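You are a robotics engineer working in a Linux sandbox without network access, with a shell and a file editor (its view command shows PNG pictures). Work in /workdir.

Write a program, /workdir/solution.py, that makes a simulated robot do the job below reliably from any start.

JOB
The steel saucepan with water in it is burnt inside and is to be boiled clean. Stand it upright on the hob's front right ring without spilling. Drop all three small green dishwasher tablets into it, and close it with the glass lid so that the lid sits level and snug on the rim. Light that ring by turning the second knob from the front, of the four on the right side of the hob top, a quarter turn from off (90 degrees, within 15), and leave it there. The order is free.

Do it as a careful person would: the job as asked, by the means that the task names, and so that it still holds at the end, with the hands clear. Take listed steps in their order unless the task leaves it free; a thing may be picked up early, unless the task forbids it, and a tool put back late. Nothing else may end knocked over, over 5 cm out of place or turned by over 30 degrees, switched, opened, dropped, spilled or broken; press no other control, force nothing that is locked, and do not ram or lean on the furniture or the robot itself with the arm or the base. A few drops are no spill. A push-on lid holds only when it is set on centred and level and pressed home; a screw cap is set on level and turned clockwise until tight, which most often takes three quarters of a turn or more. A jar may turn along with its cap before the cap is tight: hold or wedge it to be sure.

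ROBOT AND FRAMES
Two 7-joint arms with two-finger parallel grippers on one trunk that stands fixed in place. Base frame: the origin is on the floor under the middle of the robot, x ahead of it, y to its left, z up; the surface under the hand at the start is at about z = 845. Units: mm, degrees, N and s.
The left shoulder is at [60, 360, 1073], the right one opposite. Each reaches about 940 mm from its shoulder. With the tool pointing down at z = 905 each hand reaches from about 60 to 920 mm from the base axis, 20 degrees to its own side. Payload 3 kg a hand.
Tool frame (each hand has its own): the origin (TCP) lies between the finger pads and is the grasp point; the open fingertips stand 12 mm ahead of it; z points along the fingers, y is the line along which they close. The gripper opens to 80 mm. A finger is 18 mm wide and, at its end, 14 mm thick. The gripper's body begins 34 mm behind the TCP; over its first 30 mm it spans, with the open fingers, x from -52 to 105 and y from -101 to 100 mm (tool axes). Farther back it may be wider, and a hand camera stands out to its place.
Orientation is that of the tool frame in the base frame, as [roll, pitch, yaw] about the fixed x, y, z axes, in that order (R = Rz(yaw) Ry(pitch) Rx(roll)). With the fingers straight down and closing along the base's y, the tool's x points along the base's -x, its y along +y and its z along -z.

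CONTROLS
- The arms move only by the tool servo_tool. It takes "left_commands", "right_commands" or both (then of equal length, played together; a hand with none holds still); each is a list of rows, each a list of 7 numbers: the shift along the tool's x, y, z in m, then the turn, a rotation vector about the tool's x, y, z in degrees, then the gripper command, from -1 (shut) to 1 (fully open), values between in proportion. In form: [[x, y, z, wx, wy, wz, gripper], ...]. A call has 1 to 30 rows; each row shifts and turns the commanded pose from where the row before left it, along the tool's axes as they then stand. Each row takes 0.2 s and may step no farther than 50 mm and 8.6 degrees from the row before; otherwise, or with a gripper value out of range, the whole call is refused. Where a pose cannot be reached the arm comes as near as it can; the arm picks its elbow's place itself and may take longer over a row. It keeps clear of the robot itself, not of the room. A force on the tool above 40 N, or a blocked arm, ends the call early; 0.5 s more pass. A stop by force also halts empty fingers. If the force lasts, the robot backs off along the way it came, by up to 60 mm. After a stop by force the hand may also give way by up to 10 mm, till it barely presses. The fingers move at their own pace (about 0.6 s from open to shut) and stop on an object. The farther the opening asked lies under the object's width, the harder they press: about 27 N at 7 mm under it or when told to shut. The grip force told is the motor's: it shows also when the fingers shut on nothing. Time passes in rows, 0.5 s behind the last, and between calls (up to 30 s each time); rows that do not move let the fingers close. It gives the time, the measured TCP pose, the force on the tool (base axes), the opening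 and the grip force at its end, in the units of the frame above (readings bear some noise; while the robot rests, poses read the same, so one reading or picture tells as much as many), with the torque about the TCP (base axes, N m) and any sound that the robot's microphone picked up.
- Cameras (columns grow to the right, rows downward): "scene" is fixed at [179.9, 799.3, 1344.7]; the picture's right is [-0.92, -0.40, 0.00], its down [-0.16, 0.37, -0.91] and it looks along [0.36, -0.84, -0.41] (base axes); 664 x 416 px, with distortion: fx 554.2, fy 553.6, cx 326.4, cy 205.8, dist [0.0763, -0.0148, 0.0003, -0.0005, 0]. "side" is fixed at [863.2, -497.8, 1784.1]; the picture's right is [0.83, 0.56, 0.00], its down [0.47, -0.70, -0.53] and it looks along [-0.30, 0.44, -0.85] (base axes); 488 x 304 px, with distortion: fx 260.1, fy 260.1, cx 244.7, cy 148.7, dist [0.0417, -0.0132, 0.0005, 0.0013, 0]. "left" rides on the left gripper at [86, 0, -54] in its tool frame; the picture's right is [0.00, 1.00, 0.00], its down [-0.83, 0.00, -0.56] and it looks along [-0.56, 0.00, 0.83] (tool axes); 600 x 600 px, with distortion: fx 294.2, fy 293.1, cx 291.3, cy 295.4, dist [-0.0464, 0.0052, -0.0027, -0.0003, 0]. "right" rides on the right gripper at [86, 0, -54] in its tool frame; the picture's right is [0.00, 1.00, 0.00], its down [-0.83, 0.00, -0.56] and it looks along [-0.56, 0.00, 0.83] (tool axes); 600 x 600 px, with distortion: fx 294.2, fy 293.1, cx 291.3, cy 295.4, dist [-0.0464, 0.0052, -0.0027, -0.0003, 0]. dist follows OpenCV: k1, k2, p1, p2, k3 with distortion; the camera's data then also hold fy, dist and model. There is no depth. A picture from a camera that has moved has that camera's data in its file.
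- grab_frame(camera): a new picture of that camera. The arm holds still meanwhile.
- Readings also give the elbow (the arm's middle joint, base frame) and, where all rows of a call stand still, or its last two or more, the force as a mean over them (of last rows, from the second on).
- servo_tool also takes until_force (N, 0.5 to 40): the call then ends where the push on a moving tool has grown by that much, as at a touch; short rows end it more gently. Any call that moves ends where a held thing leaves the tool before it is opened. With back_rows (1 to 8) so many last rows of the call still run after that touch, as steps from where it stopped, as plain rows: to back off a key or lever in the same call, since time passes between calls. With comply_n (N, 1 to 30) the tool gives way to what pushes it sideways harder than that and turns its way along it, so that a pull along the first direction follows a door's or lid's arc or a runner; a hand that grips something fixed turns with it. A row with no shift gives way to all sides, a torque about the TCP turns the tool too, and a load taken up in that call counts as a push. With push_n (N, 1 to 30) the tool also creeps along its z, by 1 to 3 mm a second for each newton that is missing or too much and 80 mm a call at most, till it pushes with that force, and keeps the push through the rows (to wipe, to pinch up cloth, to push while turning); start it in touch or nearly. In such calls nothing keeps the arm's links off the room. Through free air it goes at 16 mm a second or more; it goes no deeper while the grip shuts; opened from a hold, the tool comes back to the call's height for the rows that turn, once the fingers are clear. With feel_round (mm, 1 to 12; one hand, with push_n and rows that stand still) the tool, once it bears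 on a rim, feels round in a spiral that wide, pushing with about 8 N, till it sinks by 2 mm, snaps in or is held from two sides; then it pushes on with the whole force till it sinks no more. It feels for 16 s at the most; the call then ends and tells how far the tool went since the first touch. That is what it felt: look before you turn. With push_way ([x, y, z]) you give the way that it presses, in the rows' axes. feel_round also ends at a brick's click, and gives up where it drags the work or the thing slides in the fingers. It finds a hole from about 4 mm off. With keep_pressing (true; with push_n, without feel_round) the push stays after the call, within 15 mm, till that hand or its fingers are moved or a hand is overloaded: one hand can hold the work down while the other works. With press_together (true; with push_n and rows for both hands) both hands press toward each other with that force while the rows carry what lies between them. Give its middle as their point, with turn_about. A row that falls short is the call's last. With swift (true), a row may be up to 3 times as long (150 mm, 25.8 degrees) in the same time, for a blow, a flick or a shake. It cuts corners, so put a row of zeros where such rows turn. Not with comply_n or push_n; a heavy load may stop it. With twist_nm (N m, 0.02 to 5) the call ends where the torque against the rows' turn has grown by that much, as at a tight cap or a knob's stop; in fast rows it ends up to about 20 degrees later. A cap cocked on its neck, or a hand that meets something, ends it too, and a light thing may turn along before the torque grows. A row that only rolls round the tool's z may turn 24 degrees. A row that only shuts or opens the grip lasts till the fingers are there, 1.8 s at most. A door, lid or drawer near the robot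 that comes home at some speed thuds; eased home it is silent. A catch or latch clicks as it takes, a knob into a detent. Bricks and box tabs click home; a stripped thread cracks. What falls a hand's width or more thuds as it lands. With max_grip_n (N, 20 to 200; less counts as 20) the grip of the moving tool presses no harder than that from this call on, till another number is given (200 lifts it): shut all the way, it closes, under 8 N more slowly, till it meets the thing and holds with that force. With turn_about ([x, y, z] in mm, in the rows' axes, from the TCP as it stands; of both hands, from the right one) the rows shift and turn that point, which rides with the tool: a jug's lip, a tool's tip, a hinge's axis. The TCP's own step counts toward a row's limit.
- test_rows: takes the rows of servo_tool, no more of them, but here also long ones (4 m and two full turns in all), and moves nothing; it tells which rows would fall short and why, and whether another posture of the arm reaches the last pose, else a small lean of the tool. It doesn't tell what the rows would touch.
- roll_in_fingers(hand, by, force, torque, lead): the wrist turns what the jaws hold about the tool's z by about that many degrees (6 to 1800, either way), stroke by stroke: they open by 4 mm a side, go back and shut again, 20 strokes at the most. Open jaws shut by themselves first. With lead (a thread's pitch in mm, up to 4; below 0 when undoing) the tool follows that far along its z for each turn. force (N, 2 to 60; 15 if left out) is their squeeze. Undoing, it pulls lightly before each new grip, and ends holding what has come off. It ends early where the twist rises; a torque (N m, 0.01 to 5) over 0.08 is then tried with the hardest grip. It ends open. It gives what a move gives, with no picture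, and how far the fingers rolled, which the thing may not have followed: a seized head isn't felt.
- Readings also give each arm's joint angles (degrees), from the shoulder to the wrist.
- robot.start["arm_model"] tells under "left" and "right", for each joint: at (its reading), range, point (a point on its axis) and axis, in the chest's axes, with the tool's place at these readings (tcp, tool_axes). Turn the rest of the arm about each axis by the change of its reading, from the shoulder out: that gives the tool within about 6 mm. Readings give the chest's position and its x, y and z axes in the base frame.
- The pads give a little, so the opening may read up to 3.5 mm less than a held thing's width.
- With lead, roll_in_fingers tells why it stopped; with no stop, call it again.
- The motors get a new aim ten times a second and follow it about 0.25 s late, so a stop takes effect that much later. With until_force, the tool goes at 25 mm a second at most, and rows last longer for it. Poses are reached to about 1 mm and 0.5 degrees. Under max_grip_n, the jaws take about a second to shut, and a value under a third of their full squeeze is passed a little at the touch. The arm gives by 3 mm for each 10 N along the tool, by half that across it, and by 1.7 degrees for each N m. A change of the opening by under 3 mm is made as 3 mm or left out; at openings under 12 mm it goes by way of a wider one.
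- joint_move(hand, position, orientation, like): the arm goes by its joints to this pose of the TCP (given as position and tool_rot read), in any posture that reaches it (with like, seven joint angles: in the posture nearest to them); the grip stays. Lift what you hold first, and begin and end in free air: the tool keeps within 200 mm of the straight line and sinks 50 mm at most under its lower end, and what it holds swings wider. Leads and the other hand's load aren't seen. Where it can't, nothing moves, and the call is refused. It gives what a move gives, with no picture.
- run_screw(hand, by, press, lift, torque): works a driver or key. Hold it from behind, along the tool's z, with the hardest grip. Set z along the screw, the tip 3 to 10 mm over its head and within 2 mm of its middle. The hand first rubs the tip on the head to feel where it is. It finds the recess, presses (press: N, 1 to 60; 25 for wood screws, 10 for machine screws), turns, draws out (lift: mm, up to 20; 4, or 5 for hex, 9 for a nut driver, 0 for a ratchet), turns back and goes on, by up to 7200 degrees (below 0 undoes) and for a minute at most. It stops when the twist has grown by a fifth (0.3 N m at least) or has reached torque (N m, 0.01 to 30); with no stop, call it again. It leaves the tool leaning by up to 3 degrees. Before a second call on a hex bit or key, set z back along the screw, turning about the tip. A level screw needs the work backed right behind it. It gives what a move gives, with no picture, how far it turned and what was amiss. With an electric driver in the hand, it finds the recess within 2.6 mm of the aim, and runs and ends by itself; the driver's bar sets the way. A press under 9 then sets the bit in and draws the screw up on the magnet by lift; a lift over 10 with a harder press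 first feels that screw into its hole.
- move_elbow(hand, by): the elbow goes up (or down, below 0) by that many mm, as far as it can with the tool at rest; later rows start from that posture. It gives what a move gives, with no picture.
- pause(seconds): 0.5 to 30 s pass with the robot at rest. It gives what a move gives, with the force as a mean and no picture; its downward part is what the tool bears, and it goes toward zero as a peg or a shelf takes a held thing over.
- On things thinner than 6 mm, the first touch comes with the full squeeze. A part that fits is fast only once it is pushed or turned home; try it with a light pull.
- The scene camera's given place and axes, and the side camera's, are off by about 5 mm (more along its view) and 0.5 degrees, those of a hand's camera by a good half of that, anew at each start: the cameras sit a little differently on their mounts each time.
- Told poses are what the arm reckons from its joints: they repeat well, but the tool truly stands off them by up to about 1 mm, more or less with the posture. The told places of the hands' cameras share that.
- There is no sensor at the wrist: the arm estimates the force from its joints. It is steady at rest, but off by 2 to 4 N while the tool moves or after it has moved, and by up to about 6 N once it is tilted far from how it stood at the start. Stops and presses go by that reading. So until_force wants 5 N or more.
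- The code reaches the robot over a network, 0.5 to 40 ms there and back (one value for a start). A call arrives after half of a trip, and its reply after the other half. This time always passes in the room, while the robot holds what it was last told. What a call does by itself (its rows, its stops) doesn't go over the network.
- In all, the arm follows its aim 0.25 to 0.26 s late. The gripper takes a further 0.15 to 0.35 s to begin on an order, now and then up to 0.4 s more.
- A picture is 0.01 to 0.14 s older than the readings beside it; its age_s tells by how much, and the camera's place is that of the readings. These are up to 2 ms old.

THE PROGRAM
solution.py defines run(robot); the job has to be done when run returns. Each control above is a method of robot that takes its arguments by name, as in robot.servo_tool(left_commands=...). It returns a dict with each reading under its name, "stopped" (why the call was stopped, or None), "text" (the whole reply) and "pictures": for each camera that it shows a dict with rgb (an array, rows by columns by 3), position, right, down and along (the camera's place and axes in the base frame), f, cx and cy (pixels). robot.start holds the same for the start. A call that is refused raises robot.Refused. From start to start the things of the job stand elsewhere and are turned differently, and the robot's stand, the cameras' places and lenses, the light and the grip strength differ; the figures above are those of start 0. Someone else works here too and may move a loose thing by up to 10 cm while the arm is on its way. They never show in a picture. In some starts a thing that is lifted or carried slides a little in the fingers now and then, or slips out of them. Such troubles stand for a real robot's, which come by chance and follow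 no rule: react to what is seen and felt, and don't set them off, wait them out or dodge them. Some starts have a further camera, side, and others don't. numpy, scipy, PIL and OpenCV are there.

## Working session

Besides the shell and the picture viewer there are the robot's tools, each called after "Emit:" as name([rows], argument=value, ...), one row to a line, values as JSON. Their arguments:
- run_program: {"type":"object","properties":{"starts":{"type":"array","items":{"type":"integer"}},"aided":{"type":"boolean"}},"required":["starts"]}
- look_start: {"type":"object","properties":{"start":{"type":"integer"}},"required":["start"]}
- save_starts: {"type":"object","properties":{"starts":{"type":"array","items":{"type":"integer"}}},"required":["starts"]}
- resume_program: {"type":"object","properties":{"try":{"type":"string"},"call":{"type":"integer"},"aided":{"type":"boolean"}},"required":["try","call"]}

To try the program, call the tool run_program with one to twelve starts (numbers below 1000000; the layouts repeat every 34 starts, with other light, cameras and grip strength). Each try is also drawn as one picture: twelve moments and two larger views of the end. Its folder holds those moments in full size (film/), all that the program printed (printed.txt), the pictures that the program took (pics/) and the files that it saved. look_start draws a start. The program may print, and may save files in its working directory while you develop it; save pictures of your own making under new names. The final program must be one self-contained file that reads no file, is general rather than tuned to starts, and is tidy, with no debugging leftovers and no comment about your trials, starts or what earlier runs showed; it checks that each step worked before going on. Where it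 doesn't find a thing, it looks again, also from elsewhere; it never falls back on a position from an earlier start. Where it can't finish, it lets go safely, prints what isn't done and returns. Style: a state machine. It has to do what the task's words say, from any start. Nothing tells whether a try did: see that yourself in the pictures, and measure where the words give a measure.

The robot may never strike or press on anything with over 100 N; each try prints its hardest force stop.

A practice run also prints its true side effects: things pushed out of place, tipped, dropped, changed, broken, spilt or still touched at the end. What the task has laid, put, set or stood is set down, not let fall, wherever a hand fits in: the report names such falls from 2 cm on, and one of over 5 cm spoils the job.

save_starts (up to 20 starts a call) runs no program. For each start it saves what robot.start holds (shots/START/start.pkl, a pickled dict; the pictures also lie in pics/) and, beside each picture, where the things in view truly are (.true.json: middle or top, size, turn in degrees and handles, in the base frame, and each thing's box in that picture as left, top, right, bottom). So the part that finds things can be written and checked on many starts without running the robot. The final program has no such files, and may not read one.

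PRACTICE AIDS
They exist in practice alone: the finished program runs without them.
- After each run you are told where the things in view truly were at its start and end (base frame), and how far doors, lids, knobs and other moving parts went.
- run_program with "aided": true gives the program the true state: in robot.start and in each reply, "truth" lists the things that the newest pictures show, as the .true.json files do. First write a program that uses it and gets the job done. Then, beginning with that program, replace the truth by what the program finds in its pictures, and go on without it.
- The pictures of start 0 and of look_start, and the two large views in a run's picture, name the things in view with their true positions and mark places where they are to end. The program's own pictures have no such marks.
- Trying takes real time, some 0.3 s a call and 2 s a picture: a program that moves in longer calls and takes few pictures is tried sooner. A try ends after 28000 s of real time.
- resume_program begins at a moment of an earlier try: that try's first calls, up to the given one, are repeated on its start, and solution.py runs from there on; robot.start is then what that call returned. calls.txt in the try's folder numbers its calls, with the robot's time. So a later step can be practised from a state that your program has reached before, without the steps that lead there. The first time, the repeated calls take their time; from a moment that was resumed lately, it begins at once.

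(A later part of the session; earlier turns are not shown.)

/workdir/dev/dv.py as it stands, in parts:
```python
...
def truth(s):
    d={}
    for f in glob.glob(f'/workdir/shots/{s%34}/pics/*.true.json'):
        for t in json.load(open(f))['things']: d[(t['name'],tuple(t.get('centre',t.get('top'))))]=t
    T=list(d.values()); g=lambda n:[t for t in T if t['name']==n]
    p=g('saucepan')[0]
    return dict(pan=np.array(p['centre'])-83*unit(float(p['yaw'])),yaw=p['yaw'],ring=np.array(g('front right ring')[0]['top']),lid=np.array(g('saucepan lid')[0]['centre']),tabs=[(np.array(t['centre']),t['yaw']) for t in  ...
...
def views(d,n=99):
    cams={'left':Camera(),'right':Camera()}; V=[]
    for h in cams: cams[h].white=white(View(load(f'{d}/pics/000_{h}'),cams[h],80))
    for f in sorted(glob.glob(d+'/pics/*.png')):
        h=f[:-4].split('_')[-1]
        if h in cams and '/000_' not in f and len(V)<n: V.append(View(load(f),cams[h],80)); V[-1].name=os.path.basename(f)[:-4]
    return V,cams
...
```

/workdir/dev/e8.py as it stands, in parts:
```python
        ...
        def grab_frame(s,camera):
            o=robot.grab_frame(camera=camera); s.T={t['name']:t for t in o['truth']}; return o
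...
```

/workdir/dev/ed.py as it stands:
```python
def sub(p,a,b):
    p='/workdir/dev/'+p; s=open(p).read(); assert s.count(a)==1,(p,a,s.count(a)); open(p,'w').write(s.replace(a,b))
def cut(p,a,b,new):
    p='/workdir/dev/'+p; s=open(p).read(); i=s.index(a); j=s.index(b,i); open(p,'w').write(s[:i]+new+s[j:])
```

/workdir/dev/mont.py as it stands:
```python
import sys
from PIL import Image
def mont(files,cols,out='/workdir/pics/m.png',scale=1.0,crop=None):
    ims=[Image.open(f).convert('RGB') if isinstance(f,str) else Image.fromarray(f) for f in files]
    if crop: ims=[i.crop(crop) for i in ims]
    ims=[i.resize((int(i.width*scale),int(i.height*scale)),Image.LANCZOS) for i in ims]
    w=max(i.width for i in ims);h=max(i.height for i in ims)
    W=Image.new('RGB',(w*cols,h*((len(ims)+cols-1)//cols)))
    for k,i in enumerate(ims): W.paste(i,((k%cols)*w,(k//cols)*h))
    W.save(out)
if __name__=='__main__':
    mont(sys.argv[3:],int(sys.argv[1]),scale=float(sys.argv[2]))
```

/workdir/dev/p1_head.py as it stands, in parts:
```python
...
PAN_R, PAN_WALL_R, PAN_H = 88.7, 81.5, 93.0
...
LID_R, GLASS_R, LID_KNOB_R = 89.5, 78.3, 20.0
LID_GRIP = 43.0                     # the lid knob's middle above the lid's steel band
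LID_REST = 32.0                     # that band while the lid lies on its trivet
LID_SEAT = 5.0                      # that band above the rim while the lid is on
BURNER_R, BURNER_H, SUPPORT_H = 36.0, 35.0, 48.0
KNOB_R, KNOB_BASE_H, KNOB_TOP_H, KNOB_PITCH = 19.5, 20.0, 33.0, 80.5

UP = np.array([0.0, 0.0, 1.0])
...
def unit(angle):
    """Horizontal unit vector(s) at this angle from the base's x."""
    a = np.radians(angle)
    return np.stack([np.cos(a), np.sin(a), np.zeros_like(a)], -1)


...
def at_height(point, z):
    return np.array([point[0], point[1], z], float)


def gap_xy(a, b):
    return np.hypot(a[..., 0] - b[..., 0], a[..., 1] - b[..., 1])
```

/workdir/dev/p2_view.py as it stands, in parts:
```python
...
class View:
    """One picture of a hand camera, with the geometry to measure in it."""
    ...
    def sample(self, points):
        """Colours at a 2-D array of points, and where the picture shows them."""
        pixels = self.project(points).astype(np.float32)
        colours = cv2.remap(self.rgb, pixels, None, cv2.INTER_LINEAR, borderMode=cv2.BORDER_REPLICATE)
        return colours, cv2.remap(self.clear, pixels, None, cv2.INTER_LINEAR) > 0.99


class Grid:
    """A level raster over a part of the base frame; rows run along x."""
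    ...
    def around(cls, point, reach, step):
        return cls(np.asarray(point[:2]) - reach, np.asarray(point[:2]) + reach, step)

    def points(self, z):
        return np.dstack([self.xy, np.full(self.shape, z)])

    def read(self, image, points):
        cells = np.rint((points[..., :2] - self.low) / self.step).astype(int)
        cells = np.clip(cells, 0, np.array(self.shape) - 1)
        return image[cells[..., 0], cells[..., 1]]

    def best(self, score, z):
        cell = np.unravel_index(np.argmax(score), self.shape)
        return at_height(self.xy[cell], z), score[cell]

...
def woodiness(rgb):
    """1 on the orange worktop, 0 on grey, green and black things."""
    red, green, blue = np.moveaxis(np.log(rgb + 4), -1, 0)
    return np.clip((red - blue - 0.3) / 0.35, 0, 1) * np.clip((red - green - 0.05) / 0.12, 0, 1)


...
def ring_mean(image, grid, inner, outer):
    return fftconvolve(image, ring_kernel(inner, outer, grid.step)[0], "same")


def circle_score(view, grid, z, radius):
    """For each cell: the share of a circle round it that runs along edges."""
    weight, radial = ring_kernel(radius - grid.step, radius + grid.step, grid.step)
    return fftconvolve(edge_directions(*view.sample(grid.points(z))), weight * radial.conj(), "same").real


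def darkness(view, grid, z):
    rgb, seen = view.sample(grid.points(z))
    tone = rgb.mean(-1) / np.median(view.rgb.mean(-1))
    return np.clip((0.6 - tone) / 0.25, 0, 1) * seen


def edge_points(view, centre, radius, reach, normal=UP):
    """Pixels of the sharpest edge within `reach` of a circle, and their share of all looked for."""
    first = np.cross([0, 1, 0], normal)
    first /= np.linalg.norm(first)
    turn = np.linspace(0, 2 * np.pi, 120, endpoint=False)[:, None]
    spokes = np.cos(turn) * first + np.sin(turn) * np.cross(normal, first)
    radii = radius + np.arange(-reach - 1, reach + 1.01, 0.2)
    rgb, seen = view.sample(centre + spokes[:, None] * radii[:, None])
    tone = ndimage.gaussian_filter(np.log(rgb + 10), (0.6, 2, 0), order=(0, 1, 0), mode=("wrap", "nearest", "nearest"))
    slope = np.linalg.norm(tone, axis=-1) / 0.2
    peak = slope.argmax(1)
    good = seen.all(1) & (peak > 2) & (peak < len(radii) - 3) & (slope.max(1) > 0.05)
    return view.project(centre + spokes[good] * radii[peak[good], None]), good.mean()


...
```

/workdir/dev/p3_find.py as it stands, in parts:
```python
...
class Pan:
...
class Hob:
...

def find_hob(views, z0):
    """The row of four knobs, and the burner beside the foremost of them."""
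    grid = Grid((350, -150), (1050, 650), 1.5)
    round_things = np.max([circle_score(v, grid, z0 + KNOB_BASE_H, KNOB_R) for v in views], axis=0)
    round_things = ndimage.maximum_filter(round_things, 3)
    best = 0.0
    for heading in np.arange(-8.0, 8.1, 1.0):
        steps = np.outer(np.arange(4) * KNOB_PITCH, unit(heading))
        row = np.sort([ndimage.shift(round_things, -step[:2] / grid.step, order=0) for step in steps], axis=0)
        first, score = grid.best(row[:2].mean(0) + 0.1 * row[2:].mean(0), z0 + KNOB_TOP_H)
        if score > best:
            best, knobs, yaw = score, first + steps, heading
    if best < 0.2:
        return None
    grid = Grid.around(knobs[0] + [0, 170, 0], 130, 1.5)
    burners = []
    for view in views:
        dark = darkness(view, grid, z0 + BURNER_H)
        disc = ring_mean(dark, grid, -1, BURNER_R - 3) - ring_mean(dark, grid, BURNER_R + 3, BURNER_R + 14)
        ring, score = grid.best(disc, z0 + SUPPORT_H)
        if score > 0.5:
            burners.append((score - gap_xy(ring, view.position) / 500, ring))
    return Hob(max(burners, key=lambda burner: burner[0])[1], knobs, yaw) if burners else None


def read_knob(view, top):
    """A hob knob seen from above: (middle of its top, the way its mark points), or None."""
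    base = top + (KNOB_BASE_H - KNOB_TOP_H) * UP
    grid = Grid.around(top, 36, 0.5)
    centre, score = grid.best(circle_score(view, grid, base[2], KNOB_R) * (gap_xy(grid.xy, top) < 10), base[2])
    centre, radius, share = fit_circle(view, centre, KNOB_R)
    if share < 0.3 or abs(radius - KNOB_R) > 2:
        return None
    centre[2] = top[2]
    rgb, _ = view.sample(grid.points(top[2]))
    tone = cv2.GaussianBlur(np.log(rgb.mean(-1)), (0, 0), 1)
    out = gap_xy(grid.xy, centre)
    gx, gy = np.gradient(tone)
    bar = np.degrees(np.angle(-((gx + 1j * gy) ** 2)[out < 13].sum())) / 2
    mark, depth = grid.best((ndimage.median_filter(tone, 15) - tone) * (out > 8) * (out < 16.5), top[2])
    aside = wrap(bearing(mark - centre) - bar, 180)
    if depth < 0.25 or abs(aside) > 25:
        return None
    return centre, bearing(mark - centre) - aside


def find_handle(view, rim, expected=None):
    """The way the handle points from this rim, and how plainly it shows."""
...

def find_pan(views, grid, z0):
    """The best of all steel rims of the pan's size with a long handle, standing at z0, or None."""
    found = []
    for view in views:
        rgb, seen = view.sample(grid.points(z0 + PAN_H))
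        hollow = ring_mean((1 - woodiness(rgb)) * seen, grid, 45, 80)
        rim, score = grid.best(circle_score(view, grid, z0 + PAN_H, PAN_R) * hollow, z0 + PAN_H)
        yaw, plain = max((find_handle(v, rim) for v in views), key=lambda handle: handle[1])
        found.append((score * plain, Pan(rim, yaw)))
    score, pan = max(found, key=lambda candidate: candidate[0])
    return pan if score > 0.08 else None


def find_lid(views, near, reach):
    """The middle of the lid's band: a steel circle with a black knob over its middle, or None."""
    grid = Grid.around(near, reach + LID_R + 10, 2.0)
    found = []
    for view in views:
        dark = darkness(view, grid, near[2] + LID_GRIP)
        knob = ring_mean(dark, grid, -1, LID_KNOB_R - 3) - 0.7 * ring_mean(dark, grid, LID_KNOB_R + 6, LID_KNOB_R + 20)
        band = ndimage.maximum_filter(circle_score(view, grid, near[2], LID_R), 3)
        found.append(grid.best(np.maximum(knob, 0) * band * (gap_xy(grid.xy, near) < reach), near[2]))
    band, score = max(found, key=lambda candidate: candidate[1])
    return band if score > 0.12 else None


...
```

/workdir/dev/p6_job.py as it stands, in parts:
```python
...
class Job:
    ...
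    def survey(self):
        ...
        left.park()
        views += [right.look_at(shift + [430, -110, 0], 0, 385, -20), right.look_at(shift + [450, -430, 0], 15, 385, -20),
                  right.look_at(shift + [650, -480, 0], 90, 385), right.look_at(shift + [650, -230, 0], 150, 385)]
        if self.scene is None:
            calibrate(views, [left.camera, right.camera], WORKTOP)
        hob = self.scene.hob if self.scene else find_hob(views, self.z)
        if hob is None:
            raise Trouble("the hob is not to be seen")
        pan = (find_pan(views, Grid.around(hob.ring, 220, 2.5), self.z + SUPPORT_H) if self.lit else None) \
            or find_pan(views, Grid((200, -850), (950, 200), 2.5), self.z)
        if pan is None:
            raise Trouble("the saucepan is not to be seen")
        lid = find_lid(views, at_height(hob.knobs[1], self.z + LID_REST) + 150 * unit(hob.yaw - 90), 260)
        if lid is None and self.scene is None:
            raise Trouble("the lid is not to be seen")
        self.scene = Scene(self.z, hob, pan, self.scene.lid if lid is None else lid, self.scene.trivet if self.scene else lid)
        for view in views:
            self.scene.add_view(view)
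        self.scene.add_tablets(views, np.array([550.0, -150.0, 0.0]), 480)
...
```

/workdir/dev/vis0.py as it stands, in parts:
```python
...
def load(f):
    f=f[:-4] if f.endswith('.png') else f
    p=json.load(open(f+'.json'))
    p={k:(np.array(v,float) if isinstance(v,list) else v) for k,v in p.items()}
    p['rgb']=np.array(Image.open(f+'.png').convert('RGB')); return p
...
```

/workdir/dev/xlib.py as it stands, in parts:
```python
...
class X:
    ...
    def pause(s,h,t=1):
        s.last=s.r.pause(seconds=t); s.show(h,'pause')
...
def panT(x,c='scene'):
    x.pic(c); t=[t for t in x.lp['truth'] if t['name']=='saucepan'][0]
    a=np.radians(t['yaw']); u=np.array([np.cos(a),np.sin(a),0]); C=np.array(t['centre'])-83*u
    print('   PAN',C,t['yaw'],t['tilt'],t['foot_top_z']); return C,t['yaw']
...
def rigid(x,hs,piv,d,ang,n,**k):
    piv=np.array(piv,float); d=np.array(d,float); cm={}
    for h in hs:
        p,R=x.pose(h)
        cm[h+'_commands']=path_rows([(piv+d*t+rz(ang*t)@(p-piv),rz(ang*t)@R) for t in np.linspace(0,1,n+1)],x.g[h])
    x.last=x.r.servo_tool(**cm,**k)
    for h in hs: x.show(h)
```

View /workdir/pics/m.png

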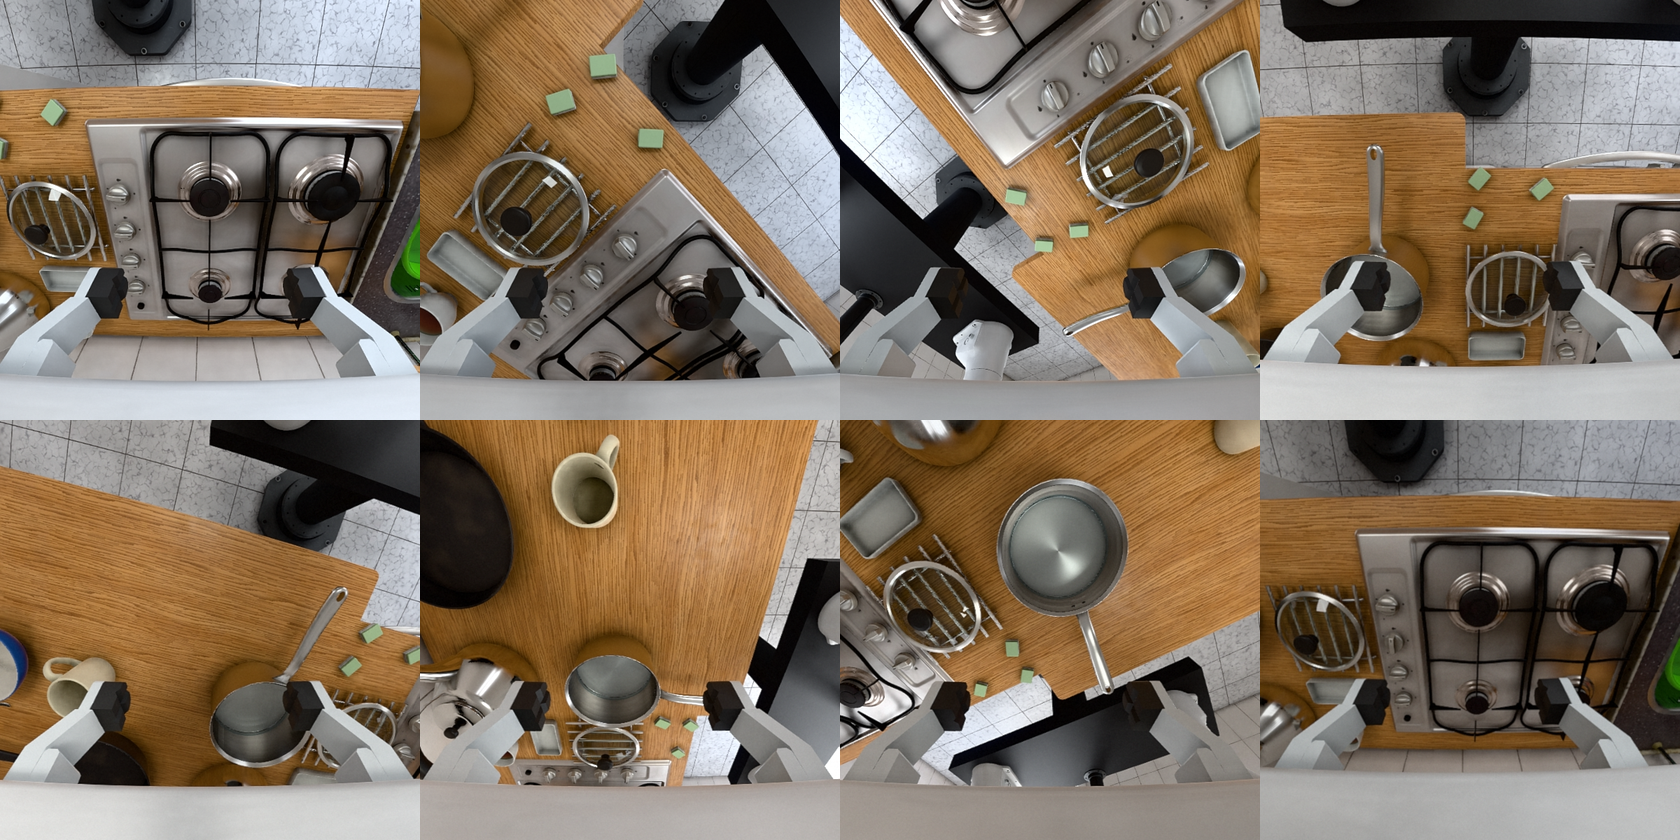

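```bash
cd /workdir && cat > dev/e9.py <<'E'
def run(robot):
    st=robot.start; print({k:st[k] for k in st if 'force' in k or 'torque' in k or 'gap' in k or k=='text'}['text'][-700:])
    for i in range(3):
        o=robot.grab_frame(camera='scene' if i!=1 else 'right')
        print([(t['name'],t['centre'],t['yaw'],t['tilt'],t['foot_top_z'],t.get('now')) for t in o['truth'] if t['name']=='saucepan'])
        o=robot.pause(seconds=2); print(o['left_contact_force'],o['left_ft_torque'],o['left_finger_gap'],o['left_finger_force'])
E
cp dev/e9.py solution.py
```

```text
(no output)
```

Emit:
resume_program(try="015_start7", call=77, aided=true)

```text
start 7: the program ran to its end; ended at 168 s after 6 calls; force stops 0; side effects: saucepan is still touched; picture: runs/016_start7/film.png
truly, at the start (base frame, mm): saucepan middle [600.0, -283.0, 894.0], turned -90.0 degrees; front right ring top [593.0, 347.0, 893.0], turned -90.0 degrees; dishwasher tablet middle [473.0, 0.0, 852.0], turned 122.0 degrees; dishwasher tablet middle [448.0, -194.0, 852.0], turned -14.0 degrees; dishwasher tablet middle [397.0, -123.0, 852.0], turned -86.0 degrees; saucepan lid middle [650.0, 29.0, 894.0], turned -90.0 degrees; front right hob knob middle [674.0, 174.0, 864.0], turned to 0.0 degrees (shut 0.0, open 160.0); medium burner cap middle [593.0, 347.0, 878.0], turned -90.0 degrees; kettle lid middle [904.0, -185.0, 982.0], turned 110.0 degrees; front left hob knob middle [593.0, 174.0, 864.0], turned to 0.0 degrees (shut 0.0, open 160.0); mug middle [640.0, -560.0, 892.0], turned -120.0 degrees; stove kettle middle [910.0, -200.0, 957.0], turned 110.0 degrees; pan support middle [712.0, 348.0, 871.0], turned -90.0 degrees
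truly, at the end (base frame, mm): saucepan middle [624.0, -221.0, 911.0], turned -82.0 degrees; front right ring top [593.0, 347.0, 893.0], turned -90.0 degrees; dishwasher tablet middle [608.0, -182.0, 891.0], turned 178.0 degrees; dishwasher tablet middle [584.0, -177.0, 899.0], turned 83.0 degrees; dishwasher tablet middle [642.0, -182.0, 893.0], turned -63.0 degrees; saucepan lid middle [650.0, 29.0, 894.0], turned -90.0 degrees; front right hob knob middle [674.0, 174.0, 864.0], turned to 89.4 degrees (shut 0.0, open 160.0); steel trivet middle [651.0, 29.0, 855.0], turned -90.0 degrees; mug middle [640.0, -560.0, 892.0], turned -120.0 degrees; tablet tub middle [815.0, 10.0, 855.0], turned -90.0 degrees; top drawer middle [558.0, -360.0, 737.0], slid to 0.0 (shut 0.0, open 475.0); front left hob knob middle [593.0, 174.0, 864.0], turned to 0.0 degrees (shut 0.0, open 160.0); kettle lid middle [904.0, -185.0, 982.0], turned 110.0 degrees; stove kettle middle [910.0, -200.0, 957.0], turned 110.0 degrees; back left hob knob middle [754.0, 174.0, 864.0], turned to 0.0 degrees (shut 0.0, open 160.0); teacup middle [920.0, 10.0, 876.0], turned -130.0 degrees
truly, parts that move: front right hob knob turns from 0 (shut) to 160 (open) degrees: 0 at the start, 0 to 89.4 on the way, 89.4 at the end; front left hob knob turns from 0 (shut) to 160 (open) degrees: 0 at the start, 0 to 0 on the way, 0 at the end; back left hob knob turns from 0 (shut) to 160 (open) degrees: 0 at the start, 0 to 0 on the way, 0 at the end; back right hob knob turns from 0 (shut) to 160 (open) degrees: 0 at the start, 0 to 0 on the way, 0 at the end; oven timer dial turns from 0 (shut) to 270 (open) degrees: 0 at the start, 0 to 0 on the way, 0 at the end; oven mode dial turns from 0 (shut) to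 200 (open) degrees: 0 at the start, 0 to 0 on the way, 0 at the end; oven temperature dial turns from 0 (shut) to 260 (open) degrees: 0 at the start, 0 to 0 on the way, 0 at the end; top drawer slides from 0 (shut) to 475 (open) mm: 0 at the start, 0 to 0 on the way, 0 at the end
7, -36.8, 49.9, 62.1]
left_elbow: [248.1, 264.9, 1322.0]
right_position: [595.4, -367.1, 1029.9]
right_tool_rot: [180.0, 0.1, -91.7]
right_contact_force: [-3.7, -1.1, 2.2]
right_ft_torque: [0.06, -0.24, 0.06]
right_finger_gap: 0.0
right_finger_force: 15.1
right_joint angles: [5.7, 0.5, -6.5, 124.3, 0.2, 55.2, -89.2]
right_elbow: [145.0, -360.8, 1387.9]
left joints allow a turn about the tool's z of: [280.0, -60.0]
right joints allow a turn about the tool's z of: [200.0, -110.0]
chest position: [-0.1, 0.0, 1072.9]
chest axes: [[1.0, 0.0, -0.0001], [0.0, 1.0, -0.0001], [0.0001, 0.0001, 1.0]]
stopped in row 8 (right hand): the held thing left the tool; the commanded pose is now the measured one
[('saucepan', [625.0, -221.0, 911.0], -82.0, 33, [768.0, 1053.0], None)]
[0.1, -1.1, -7.0] [0.7, 0.3, 0.04] 16.1 21.5
[('saucepan', [624.0, -221.0, 911.0], -82.0, 33, [768.0, 1053.0], None)]
[0.0, -1.1, -6.9] [0.7, 0.3, 0.02] 16.1 21.0
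[('saucepan', [624.0, -221.0, 911.0], -82.0, 33, [768.0, 1053.0], None)]
[0.0, -1.1, -7.0] [0.7, 0.28, 0.03] 16.1 20.9
```

```bash
cd /workdir/dev && python3 mont.py 2 1 $(ls ../runs/016_start7/pics/*.png | head -2)
```

```text
(no output)
```

View /workdir/pics/m.png

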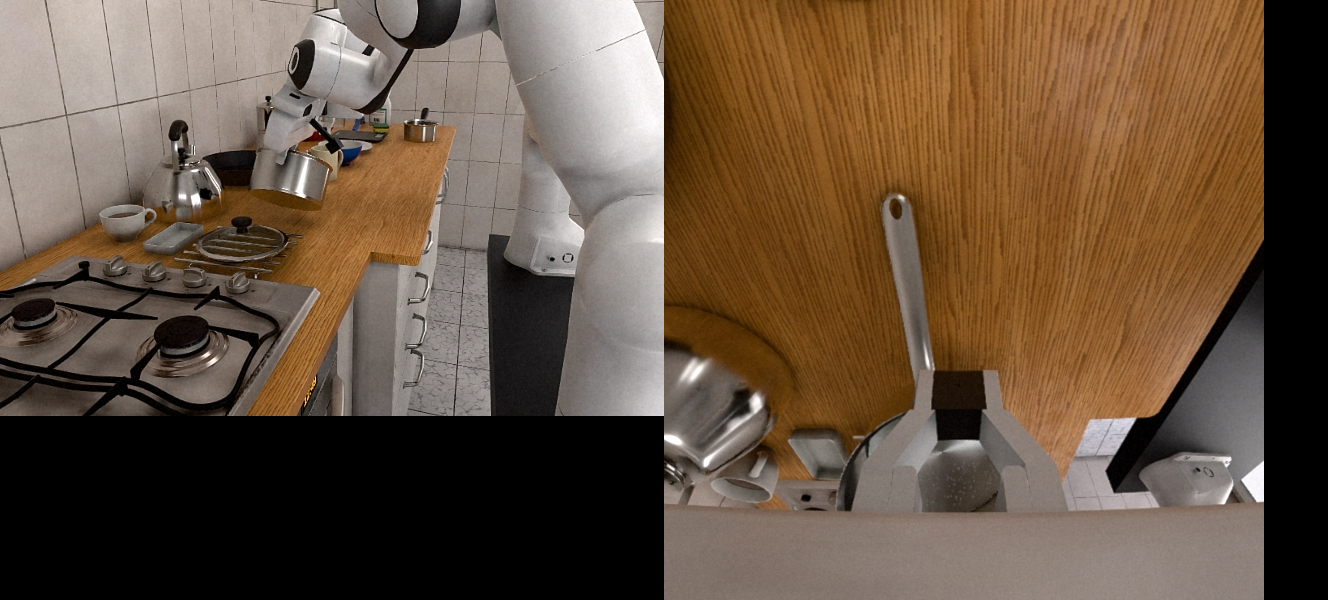

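```bash
cd /workdir && cat > dev/e9.py <<'E'
def run(robot):
    x=X(robot); x.g={'left':-1,'right':-1}
    def show(h,tag=''):
        L=x.last; print('  ',h[0],L['time'],L[h+'_position'],L[h+'_contact_force'],L[h+'_ft_torque'],L[h+'_finger_gap'],L[h+'_finger_force'],(L['stopped'] or '')[:60])
    x.show=show; show('left'); show('right')
    for d,n in (([0,0,30],4),([0,0,30],4),([0,0,20],3),([0,60,0],6),([0,0,0],10),([0,-60,0],4)):
        rigid(x,['left','right'],[600,-250,0],d,0,n); panT(x)
        if x.last['stopped']: break
E
cat dev/xlib.py dev/e9.py > solution.py
```

```text
(no output)
```

Emit:
resume_program(try="015_start7", call=76, aided=true)

```text
start 7: the program ran to its end; ended at 162 s after 6 calls; force stops 0; side effects: saucepan is still touched; picture: runs/017_start7/film.png
truly, at the start (base frame, mm): saucepan middle [600.0, -283.0, 894.0], turned -90.0 degrees; front right ring top [593.0, 347.0, 893.0], turned -90.0 degrees; dishwasher tablet middle [473.0, 0.0, 852.0], turned 122.0 degrees; dishwasher tablet middle [448.0, -194.0, 852.0], turned -14.0 degrees; dishwasher tablet middle [397.0, -123.0, 852.0], turned -86.0 degrees; saucepan lid middle [650.0, 29.0, 894.0], turned -90.0 degrees; front right hob knob middle [674.0, 174.0, 864.0], turned to 0.0 degrees (shut 0.0, open 160.0); medium burner cap middle [593.0, 347.0, 878.0], turned -90.0 degrees; kettle lid middle [904.0, -185.0, 982.0], turned 110.0 degrees; front left hob knob middle [593.0, 174.0, 864.0], turned to 0.0 degrees (shut 0.0, open 160.0); mug middle [640.0, -560.0, 892.0], turned -120.0 degrees; stove kettle middle [910.0, -200.0, 957.0], turned 110.0 degrees; pan support middle [712.0, 348.0, 871.0], turned -90.0 degrees
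truly, at the end (base frame, mm): saucepan middle [625.0, -246.0, 913.0], turned -81.0 degrees; front right ring top [593.0, 347.0, 893.0], turned -90.0 degrees; dishwasher tablet middle [609.0, -207.0, 893.0], turned -177.0 degrees; dishwasher tablet middle [582.0, -203.0, 901.0], turned 86.0 degrees; dishwasher tablet middle [643.0, -206.0, 895.0], turned -62.0 degrees; saucepan lid middle [650.0, 29.0, 894.0], turned -90.0 degrees; front right hob knob middle [674.0, 174.0, 864.0], turned to 89.4 degrees (shut 0.0, open 160.0); mug middle [640.0, -560.0, 892.0], turned -120.0 degrees; steel trivet middle [651.0, 29.0, 855.0], turned -90.0 degrees; top drawer middle [558.0, -360.0, 737.0], slid to 0.0 (shut 0.0, open 475.0); tablet tub middle [815.0, 10.0, 855.0], turned -90.0 degrees; kettle lid middle [904.0, -185.0, 982.0], turned 110.0 degrees; front left hob knob middle [593.0, 174.0, 864.0], turned to 0.0 degrees (shut 0.0, open 160.0); stove kettle middle [910.0, -200.0, 957.0], turned 110.0 degrees; back left hob knob middle [754.0, 174.0, 864.0], turned to 0.0 degrees (shut 0.0, open 160.0); iron skillet middle [890.0, -570.0, 876.0], turned -98.0 degrees
truly, parts that move: front right hob knob turns from 0 (shut) to 160 (open) degrees: 0 at the start, 0 to 89.4 on the way, 89.4 at the end; front left hob knob turns from 0 (shut) to 160 (open) degrees: 0 at the start, 0 to 0 on the way, 0 at the end; back left hob knob turns from 0 (shut) to 160 (open) degrees: 0 at the start, 0 to 0 on the way, 0 at the end; back right hob knob turns from 0 (shut) to 160 (open) degrees: 0 at the start, 0 to 0 on the way, 0 at the end; oven timer dial turns from 0 (shut) to 270 (open) degrees: 0 at the start, 0 to 0 on the way, 0 at the end; oven mode dial turns from 0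 (shut) to 200 (open) degrees: 0 at the start, 0 to 0 on the way, 0 at the end; oven temperature dial turns from 0 (shut) to 260 (open) degrees: 0 at the start, 0 to 0 on the way, 0 at the end; top drawer slides from 0 (shut) to 475 (open) mm: 0 at the start, 0 to 0 on the way, 0 at the end
   l 158.2 [602.5, -117.7, 940.1] [-1.3, -3.7, -3.6] [-0.33, 0.09, -0.38] 5.3 21.1 
   r 158.2 [599.7, -387.3, 946.2] [-1.4, 3.1, -6.2] [0.05, -0.2, 0.09] 23.8 21.0 
   l 159.5 [602.6, -117.8, 970.6] [-0.6, -4.1, -6.0] [-0.2, 0.12, -0.32] 5.3 21.5 
   r 159.5 [600.5, -387.3, 975.9] [-1.3, 2.3, -6.4] [0.28, -0.19, 0.14] 23.8 21.0 
   PAN [ 601. -199.  942.] -90.0 0 [892.0, 992.0]
   l 160.9 [602.8, -117.5, 1000.8] [-1.0, -3.6, -3.4] [-0.21, 0.15, -0.3] 5.5 20.6 
   r 160.9 [600.0, -387.3, 1006.6] [-2.4, 1.2, -3.5] [0.16, -0.31, -0.09] 23.8 20.9 
   PAN [ 601. -199.  972.] -90.0 0 [923.0, 1022.0]
   l 162.5 [603.1, -117.8, 1022.4] [-0.2, -0.4, -8.0] [0.63, 0.16, 0.07] 15.4 20.8 stopped in row 3 (right hand): the held thing left the tool;
   r 162.5 [599.9, -388.2, 1026.9] [-2.7, 0.1, 1.5] [-0.02, -0.12, 0.03] 0.0 14.8 stopped in row 3 (right hand): the held thing left the tool;
   PAN [ 612. -164.  913.] -81.0 31 [776.0, 1051.0]
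```

```bash
cd /workdir/dev && cat > sv.py <<'E'
from dv import *
import re,pickle
def surveys(d):
    """views of every survey in a logged run, with the logged camera errors"""
    log=open(d+'/log.txt').read().split('\n'); _,cams=views(d,0)
    pics=sorted(f for f in glob.glob(d+'/pics/*.png') if '/000_' not in f)
    for l in log:
        m=re.search(r'\[array\((\[[^\]]*\])\), array\((\[[^\]]*\])\)\]$',l)
        if m: cams['left'].error,cams['right'].error=(np.array(eval(g)) for g in m.groups()); break
    k=0; out=[]; cur=None
    for l in log:
        if l.startswith('=='): cur=[] if l.startswith('== survey') else None; out+= [cur] if cur is not None else []
        if ' pic ' in l:
            if cur is not None: cur.append(View(load(pics[k]),cams[l.split()[-1]],80))
            k+=1
    return [o for o in out if len(o)>=6]
RUNS=sorted(d for d in glob.glob('/workdir/runs/*') if os.path.exists(d+'/log.txt') and int(os.path.basename(d)[:3])>=14)
def seed(d): return int(d.split('start')[-1])
E
cat > t.py <<'E'
from sv import *
for d in RUNS:
    V=surveys(d)[0]; T=truth(seed(d)); z0=845.
    grid = Grid((350, -150), (1050, 650), 1.5)
    sc=np.array([ndimage.maximum_filter(circle_score(v, grid, z0 + KNOB_BASE_H, KNOB_R),3) for v in V]).max(0)
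    ks=T['knob']+np.outer(np.arange(-1,3)*80.5,[1,0,0])
    b=[]
    for v in V[:3]:
        dark=darkness(v,grid,z0+BURNER_H); disc=ring_mean(dark, grid, -1, BURNER_R - 3) - ring_mean(dark, grid, BURNER_R + 3, BURNER_R + 14)
        p,s=grid.best(disc*(gap_xy(grid.xy,T['ring'])<25),893); b.append(((p-T['ring'])[:2].tolist(),round(float(s),2)))
    print(d[-11:],grid.read(sc,ks).round(2).tolist(),b)
E
python3 t.py; cd ..; for r in runs/01[45]_*; do awk '/^==/{s=$2} /find_rim \[/{printf "%s:%s ", substr(s,1,6), $NF}' $r/log.txt | tr -d ']'; echo; done | cut -c1-260
```

```text
/014_start1 [0.29, 0.36, 0.35, 0.26] [([-4.5, 3.5], 0.91), ([-1.5, -10.0], 0.87), ([-1.5, -1.0], 0.71)]
014_start21 [0.39, 0.44, 0.36, 0.29] [([-2.0, 0.0], 0.85), ([-12.5, 3.0], 0.0), ([-21.5, -12.0], 0.35)]
/014_start5 [0.39, 0.36, 0.35, 0.36] [([0.0, -2.0], 0.88), ([-16.5, 17.5], 0.0), ([-3.0, -24.5], 0.22)]
/014_start9 [0.42, 0.37, 0.36, 0.35] [([0.0, 1.5], 0.91), ([3.0, -24.0], 0.11), ([-3.0, -24.0], 0.72)]
015_start10 [0.35, 0.38, 0.34, 0.13] [([-5.0, -2.0], 0.83), ([7.0, -23.0], 0.19), ([-23.0, 8.5], 0.0)]
015_start11 [0.4, 0.35, 0.37, 0.34] [([0.0, 2.0], 0.9), ([3.0, -23.5], 0.45), ([1.5, -5.5], 0.93)]
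015_start13 [0.38, 0.4, 0.42, 0.33] [([-3.5, 2.0], 0.79), ([-0.5, 2.0], 0.64), ([-3.5, -11.5], 0.79)]
015_start15 [0.39, 0.37, 0.38, 0.36] [([-3.0, 2.0], 0.87), ([1.5, -20.5], 0.52), ([1.5, -2.5], 0.85)]
/015_start4 [0.37, 0.4, 0.36, 0.26] [([-2.0, 0.5], 0.88), ([4.0, -2.5], 0.8), ([-3.5, -13.0], 0.78)]
/015_start6 [0.37, 0.43, 0.36, 0.29] [([-2.0, 2.0], 0.87), ([2.5, -2.5], 0.8), ([-3.5, -11.5], 0.76)]
/015_start7 [0.42, 0.36, 0.29, 0.25] [([-1.5, -3.5], 0.88), ([-12.0, -21.5], 0.0), ([0.0, -24.5], 0.02)]
/015_start8 [0.35, 0.41, 0.24, 0.2] [([-5.0, 0.0], 0.87), ([5.5, -22.5], 0.52), ([-3.5, -24.0], 0.07)]
drop_t:0.49 drop_t:0.5 drop_t:0.52 look_a:0.91 look_a:0.86 look_a:0.88 look_a:0.88 check_:0.82 place_:0.68 
drop_t:0.42 drop_t:0.54 drop_t:0.54 look_a:0.82 look_a:0.85 check_:0.84 place_:0.68 
drop_t:0.53 drop_t:0.4 drop_t:0.46 look_a:0.88 look_a:0.8 check_:0.84 place_:0.67 
look_a:0.71 drop_t:0.48 drop_t:0.44 look_a:0.82 look_a:0.76 look_a:0.74 look_a:0.84 check_:0.82 place_:0.6 
drop_t:0.45 drop_t:0.57 drop_t:0.46 look_a:0.78 look_a:0.78 check_:0.85 place_:0.68 
drop_t:0.32 drop_t:0.52 drop_t:0.43 look_a:0.98 look_a:0.67 check_:0.78 place_:0.62 
drop_t:0.44 drop_t:0.61 drop_t:0.55 look_a:0.88 look_a:0.97 look_a:0.85 look_a:0.87 check_:0.92 place_:0.73 
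drop_t:0.49 drop_t:0.48 drop_t:0.42 look_a:0.88 look_a:0.87 look_a:0.9 look_a:0.8 look_a:0.82 look_a:0.89 check_:0.83 place_:0.72 
drop_t:0.54 drop_t:0.49 drop_t:0.41 look_a:0.78 look_a:0.76 look_a:0.75 look_a:0.76 check_:0.88 place_:0.62 
drop_t:0.51 drop_t:0.48 drop_t:0.48 look_a:0.77 look_a:0.79 look_a:0.7 look_a:0.83 check_:0.78 place_:0.69 
drop_t:0.43 drop_t:0.48 drop_t:0.48 look_a:0.92 look_a:0.78 check_:0.4 check_:0.53 check_:0.42 check_:0.51 check_:0.5 place_:0.37 check_:0.46 
```

```bash
cd /workdir/dev && python3 - <<'E'
from ed import *
sub('p1_head.py','BURNER_R, BURNER_H, SUPPORT_H = 36.0, 35.0, 48.0\n','BURNER_R, BURNER_H, SUPPORT_H = 36.0, 35.0, 48.0\nBURNER_ASIDE = 173.0                # from the foremost knob to the front right burner\n')
cut('p3_find.py','def find_hob','def read_knob','''def find_hob(views, z0):
    """A row of four round knobs with a black burner cap beside the foremost, or None."""
    grid = Grid((350, -150), (1050, 650), 1.5)
    knobs = ndimage.maximum_filter(np.max([circle_score(v, grid, z0 + KNOB_BASE_H, KNOB_R) for v in views], 0), 3)
    caps = {view: disc_score(view, grid, z0 + BURNER_H, BURNER_R) for view in views}
    any_cap = ndimage.maximum_filter(np.max(list(caps.values()), 0), 9)
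    rows = []
    for yaw in np.arange(-8.0, 8.1, 1.0):
        steps, aside = np.outer(np.arange(4) * KNOB_PITCH, unit(yaw)), BURNER_ASIDE * unit(yaw + 90)
        row = np.mean([grid.read(knobs, grid.xy + step[:2]) for step in steps], 0)
        first, score = grid.best(row * grid.read(any_cap, grid.xy + aside[:2]), z0 + KNOB_TOP_H)
        rows.append((score, Hob(at_height(first + aside, z0 + SUPPORT_H), first + steps, yaw)))
    score, hob = max(rows, key=lambda row: row[0])
    steepest = min(views, key=lambda view: gap_xy(view.position, hob.ring))
    cap, plain = grid.best(caps[steepest] * (gap_xy(grid.xy, hob.ring) < 15), hob.ring[2])
    print('   SCORES',round(score,2),round(plain,2),(cap-hob.ring)[:2])
    return replace(hob, ring=(hob.ring + cap) / 2) if score > 0.15 and plain > 0.5 else None


''')
cut('p2_view.py','def darkness','def edge_points','''def disc_score(view, grid, z, radius):
    """For each cell: how well a black disc on a lighter ground fits there."""
    rgb, seen = view.sample(grid.points(z))
    dark = np.clip((0.6 - rgb.mean(-1) / np.median(view.rgb.mean(-1))) / 0.25, 0, 1) * seen
    return np.maximum(ring_mean(dark, grid, -1, radius - 3) - ring_mean(dark, grid, radius + 4, radius + 16), 0)


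''')
cut('p3_find.py','        dark = darkness(view, grid, near[2]','        band = ndimage','''        knob = disc_score(view, grid, near[2] + LID_GRIP, LID_KNOB_R)
''')
sub('p3_find.py','np.maximum(knob, 0) * band','knob * band')
sub('p3_find.py','''    band, score = max(found, key=lambda candidate: candidate[1])
''','''    band, score = max(found, key=lambda candidate: candidate[1])
    print('   LID',round(score,2))
''')
sub('p3_find.py','''    score, pan = max(found, key=lambda candidate: candidate[0])
''','''    score, pan = max(found, key=lambda candidate: candidate[0])
    print('   PAN',z0,round(score,2),pan.rim[:2],pan.yaw)
''')
E
cat > t.py <<'E'
from sv import *
import io,contextlib
for d in RUNS:
    S=surveys(d); T=truth(seed(d)); z0=845.
    for i,V in enumerate(S[:4]):
        f=io.StringIO()
        with contextlib.redirect_stdout(f):
            hob=find_hob(V,z0); print('ring err',(hob.ring-T['ring'])[:2],hob.yaw)
            find_pan(V, Grid.around(hob.ring, 220, 2.5), z0 + SUPPORT_H); find_pan(V, Grid((200, -850), (950, 200), 2.5), z0)
            l=find_lid(V, at_height(hob.knobs[1], z0 + LID_REST) + 150 * unit(hob.yaw - 90), 260); print((l-T['lid'])[:2])
        print(d[-11:],' '.join(f.getvalue().split()))
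vs,cams=views('/workdir/runs/010_start0'); vs=[v for v in vs if 234<int(v.name[:3])<248]
find_pan(vs, Grid.around([643,297], 220, 2.5), z0 + SUPPORT_H); find_pan(vs, Grid((200, -850), (950, 200), 2.5), z0)
E
python3 t.py
```

```text
/014_start1 SCORES 0.32 0.92 [-3. 4.] ring err [-3. 1.5] -1.0 PAN 893.0 0.13 [562.5 263.5] 26.0 PAN 845.0 0.65 [ 590. -307.5] -176.0 LID 0.46 [-1.1 -2.4]
014_start21 SCORES 0.35 0.87 [-3. -3.5] ring err [-0.5 0.2] -1.0 PAN 893.0 0.15 [600. 297.2] 26.0 PAN 845.0 0.63 [ 652.5 -250. ] -90.5 LID 0.42 [-2.6 2.1]
/014_start5 SCORES 0.34 0.89 [ 0. -2.] ring err [ 0. -1.] 0.0 PAN 893.0 0.15 [565.5 331. ] 99.0 PAN 845.0 0.55 [ 575. -175.] -85.0 LID 0.49 [ 4. -0.5]
/014_start9 SCORES 0.35 0.91 [0. 1.] ring err [-1.5 -0.5] 0.0 PAN 893.0 0.15 [566.5 299. ] 26.0 PAN 845.0 0.65 [ 452.5 -367.5] -13.0 LID 0.48 [2.5 2.5]
015_start10 SCORES 0.33 0.85 [-1.5 2.5] ring err [-4.2 -3.2] 0.0 PAN 893.0 0.13 [598.8 331.2] 108.0 PAN 845.0 0.54 [ 512.5 -260. ] -98.0 LID 0.48 [ 0.5 -3. ]
015_start11 SCORES 0.36 0.92 [4.5 5.5] ring err [-2.3 -0.8] 1.0 PAN 893.0 0.12 [565.7 258.7] -114.5 PAN 845.0 0.6 [ 600. -300.] -90.0 LID 0.49 [1.1 1.4]
015_start13 SCORES 0.35 0.8 [ 4.5 -9.5] ring err [-5.8 -6.8] 1.0 PAN 893.0 0.14 [599.7 267.7] 26.0 PAN 845.0 0.56 [ 642.5 -402.5] -177.5 LID 0.43 [-4.4 2.9]
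015_start15 SCORES 0.36 0.9 [3. 5.5] ring err [-3. 0.8] 0.0 PAN 893.0 0.14 [562.5 265.2] 25.5 PAN 845.0 0.66 [ 512.5 -450. ] 76.5 LID 0.49 [ 1.5 -2.5]
/015_start4 SCORES 0.34 0.79 [ -1.5 -11. ] ring err [-2.8 -7.5] 0.0 PAN 893.0 0.15 [600.2 262. ] 26.0 PAN 845.0 0.62 [ 652.5 -300. ] -90.0 LID 0.45 [2. 3.5]
/015_start6 SCORES 0.35 0.77 [ -1.5 -11. ] ring err [-2.8 -6. ] 0.0 PAN 893.0 0.13 [592.8 263.5] 25.0 PAN 845.0 0.6 [ 485. -320.] -42.0 LID 0.5 [ 2. -3.]
/015_start7 SCORES 0.38 0.89 [-1.5 -2. ] ring err [-0.7 -2.5] -1.0 PAN 893.0 0.13 [564.8 329.5] 106.5 PAN 845.0 0.59 [ 600. -200.] -90.0 LID 0.45 [0.4 0.6]
/015_start7 SCORES 0.36 0.89 [3. 2.5] ring err [-4.5 -3.3] 1.0 PAN 893.0 0.13 [556. 338.7] 107.5 PAN 845.0 0.66 [ 605. -197.5] -88.0 LID 0.45 [-2.4 2.4]
/015_start7 SCORES 0.37 0.84 [ 1.5 -2. ] ring err [-0.8 -5.5] 0.0 PAN 893.0 0.12 [567.2 314. ] -25.5 PAN 845.0 0.61 [ 605. -197.5] -88.0 LID 0.47 [ 2.5 -1. ]
/015_start7 SCORES 0.39 0.91 [-3. -0.5] ring err [-1.5 -1.8] -1.0 PAN 893.0 0.14 [574. 342.7] 106.5 PAN 845.0 0.63 [ 605. -197.5] -88.0 LID 0.47 [6.4 2.6]
/015_start8 SCORES 0.33 0.9 [1.5 4. ] ring err [-5.8 -2. ] 1.0 PAN 893.0 0.13 [597.2 295. ] 26.5 PAN 845.0 0.63 [ 672.5 -272.5] 171.5 LID 0.45 [-2.9 2.9]
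   PAN 893.0 0.29 [638. 287.] -126.5
   PAN 845.0 0.09 [355.  70.] -90.0
```

```bash
cd /workdir/dev && python3 - <<'E'
from ed import *
cut('p2_view.py','    return np.maximum(ring_mean(dark','\n\ndef edge_points','''    disc = ring_mean(dark, grid, -1, radius - 3) - ring_mean(dark, grid, radius + 4, radius + 16)
    return np.maximum(disc, 0) * (ring_mean(seen, grid, -1, radius + 6) > 0.98)
''')
cut('p3_find.py','    steepest = min(views','\n\ndef read_knob','''    near = gap_xy(grid.xy, hob.ring) < 15
    cap, plain = grid.best(np.max([caps[v] - gap_xy(v.position, hob.ring) / 1000 for v in views], 0) * near, hob.ring[2])
    print('   SCORES',round(score,2),round(plain,2),(cap-hob.ring)[:2])
    return replace(hob, ring=(hob.ring + cap) / 2) if score > 0.15 and plain > 0.3 else None
''')
cut('p3_find.py','def find_pan','def find_lid','''def find_pan(views, ring, z0):
    """The best of all steel rims of the pan's size with a long handle, on the worktop or the hob, or None."""
    places = (Grid((200, -850), (950, 200), 2.5), z0 + PAN_H), (Grid.around(ring, 220, 2.5), ring[2] + PAN_H)
    found = []
    for view, (grid, z) in itertools.product(views, places):
        rgb, seen = view.sample(grid.points(z))
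        hollow = ring_mean((1 - woodiness(rgb)) * seen, grid, 45, 80)
        rim, score = grid.best(circle_score(view, grid, z, PAN_R) * hollow, z)
        yaw, plain = max((find_handle(v, rim) for v in views), key=lambda handle: handle[1])
        found.append((score * plain, Pan(rim, yaw)))
    score, pan = max(found, key=lambda candidate: candidate[0])
    return pan if score > 0.18 else None


''')
cut('p6_job.py','        pan = (find_pan','        if pan is None','''        pan = find_pan(views, hob.ring, self.z)
''')
E
cat > t.py <<'E'
from sv import *
import io,contextlib
for d in RUNS:
    S=surveys(d); T=truth(seed(d)); z0=845.
    for i,V in enumerate(S[:1]):
        f=io.StringIO()
        with contextlib.redirect_stdout(f):
            hob=find_hob(V,z0); print('ring err',(hob.ring-T['ring'])[:2],hob.yaw)
            l=find_lid(V, at_height(hob.knobs[1], z0 + LID_REST) + 150 * unit(hob.yaw - 90), 260); print((l-T['lid'])[:2])
        print(d[-11:],' '.join(f.getvalue().split()))
E
python3 t.py; cd ..; for r in runs/01[45]_*; do echo -n "${r:5}: "; awk '/^== (survey|fetch_|slide|carry|light|recover)/{printf "%s%s@%d ", substr($2,1,2), substr($2,7,1), $3} /TROUBLE/{printf "!! "}' $r/log.txt | cut -c1-170; echo; done | grep .
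```

```text
/014_start1 SCORES 0.32 0.82 [-3. 4.] ring err [-3. 1.5] -1.0 LID 0.46 [-1.1 -2.4]
014_start21 SCORES 0.35 0.73 [-3. -3.5] ring err [-0.5 0.2] -1.0 LID 0.42 [-2.6 2.1]
/014_start5 SCORES 0.34 0.79 [ 0. -2.] ring err [ 0. -1.] 0.0 LID 0.49 [ 4. -0.5]
/014_start9 SCORES 0.35 0.82 [0. 1.] ring err [-1.5 -0.5] 0.0 LID 0.48 [2.5 2.5]
015_start10 SCORES 0.33 0.71 [-1.5 2.5] ring err [-4.2 -3.2] 0.0 LID 0.48 [ 0.5 -3. ]
015_start11 SCORES 0.35 0.82 [4.5 5.5] ring err [-2.3 -0.8] 1.0 LID 0.49 [1.1 1.4]
015_start13 SCORES 0.35 0.68 [3. 4.] ring err [-6.5 -0. ] 1.0 LID 0.43 [-4.4 2.9]
015_start15 SCORES 0.36 0.79 [3. 5.5] ring err [-3. 0.8] 0.0 LID 0.49 [ 1.5 -2.5]
/015_start4 SCORES 0.34 0.75 [0. 2.5] ring err [-2. -0.8] 0.0 LID 0.45 [2. 3.5]
/015_start6 SCORES 0.35 0.75 [0. 2.5] ring err [-2. 0.8] 0.0 LID 0.5 [ 2. -3.]
/015_start7 SCORES 0.38 0.78 [-1.5 -2. ] ring err [-0.7 -2.5] -1.0 LID 0.45 [0.4 0.6]
/015_start8 SCORES 0.33 0.76 [1.5 4. ] ring err [-5.8 -2. ] 1.0 LID 0.45 [-2.9 2.9]
014_start1: su@0 fet@23 fet@59 fet@78 slp@101 lir@121 cap@143 fel@188 
014_start21: su@0 fet@23 fet@60 fet@78 lir@98 cap@122 fel@167 
014_start5: su@0 fet@21 fet@64 fet@82 lir@107 cap@127 fel@173 
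014_start9: su@0 fet@22 fet@61 fet@78 slp@99 lir@124 cap@147 fel@194 
015_start10: su@0 fet@26 fet@75 fet@94 lir@117 cap@141 fel@187 
015_start11: su@0 fet@28 fet@73 fet@92 lir@111 cap@134 fel@178 
015_start13: su@0 fet@27 fet@77 fet@94 slp@115 lir@138 cap@162 fel@208 
015_start15: su@0 fet@27 fet@75 fet@95 slp@114 slp@155 lir@179 cap@201 fel@248 
015_start4: su@0 fet@28 fet@80 fet@102 slp@120 lir@138 cap@161 fel@206 
015_start6: su@0 fet@26 fet@75 fet@93 slp@113 lir@135 cap@160 fel@204 
015_start7: su@0 fet@29 fet@77 fet@96 lir@114 cap@136 !! rer@160 su@168 fel@211 !! rer@223 su@236 fel@274 !! rer@286 su@299 cap@342 !! !! rer@345 su@345 fel@386 !! rer@400 su@416 fel
015_start8: su@0 fet@24 fet@58 fet@61 fet@64 fet@66 fet@69 fet@71 fet@74 fet@76 fet@79 fet@81 fet@84 fet@86 fet@89 fet@91 fet@94 fet@96 fet@98 fet@101 fet@103 fet@106 fet@109 fet@112
```

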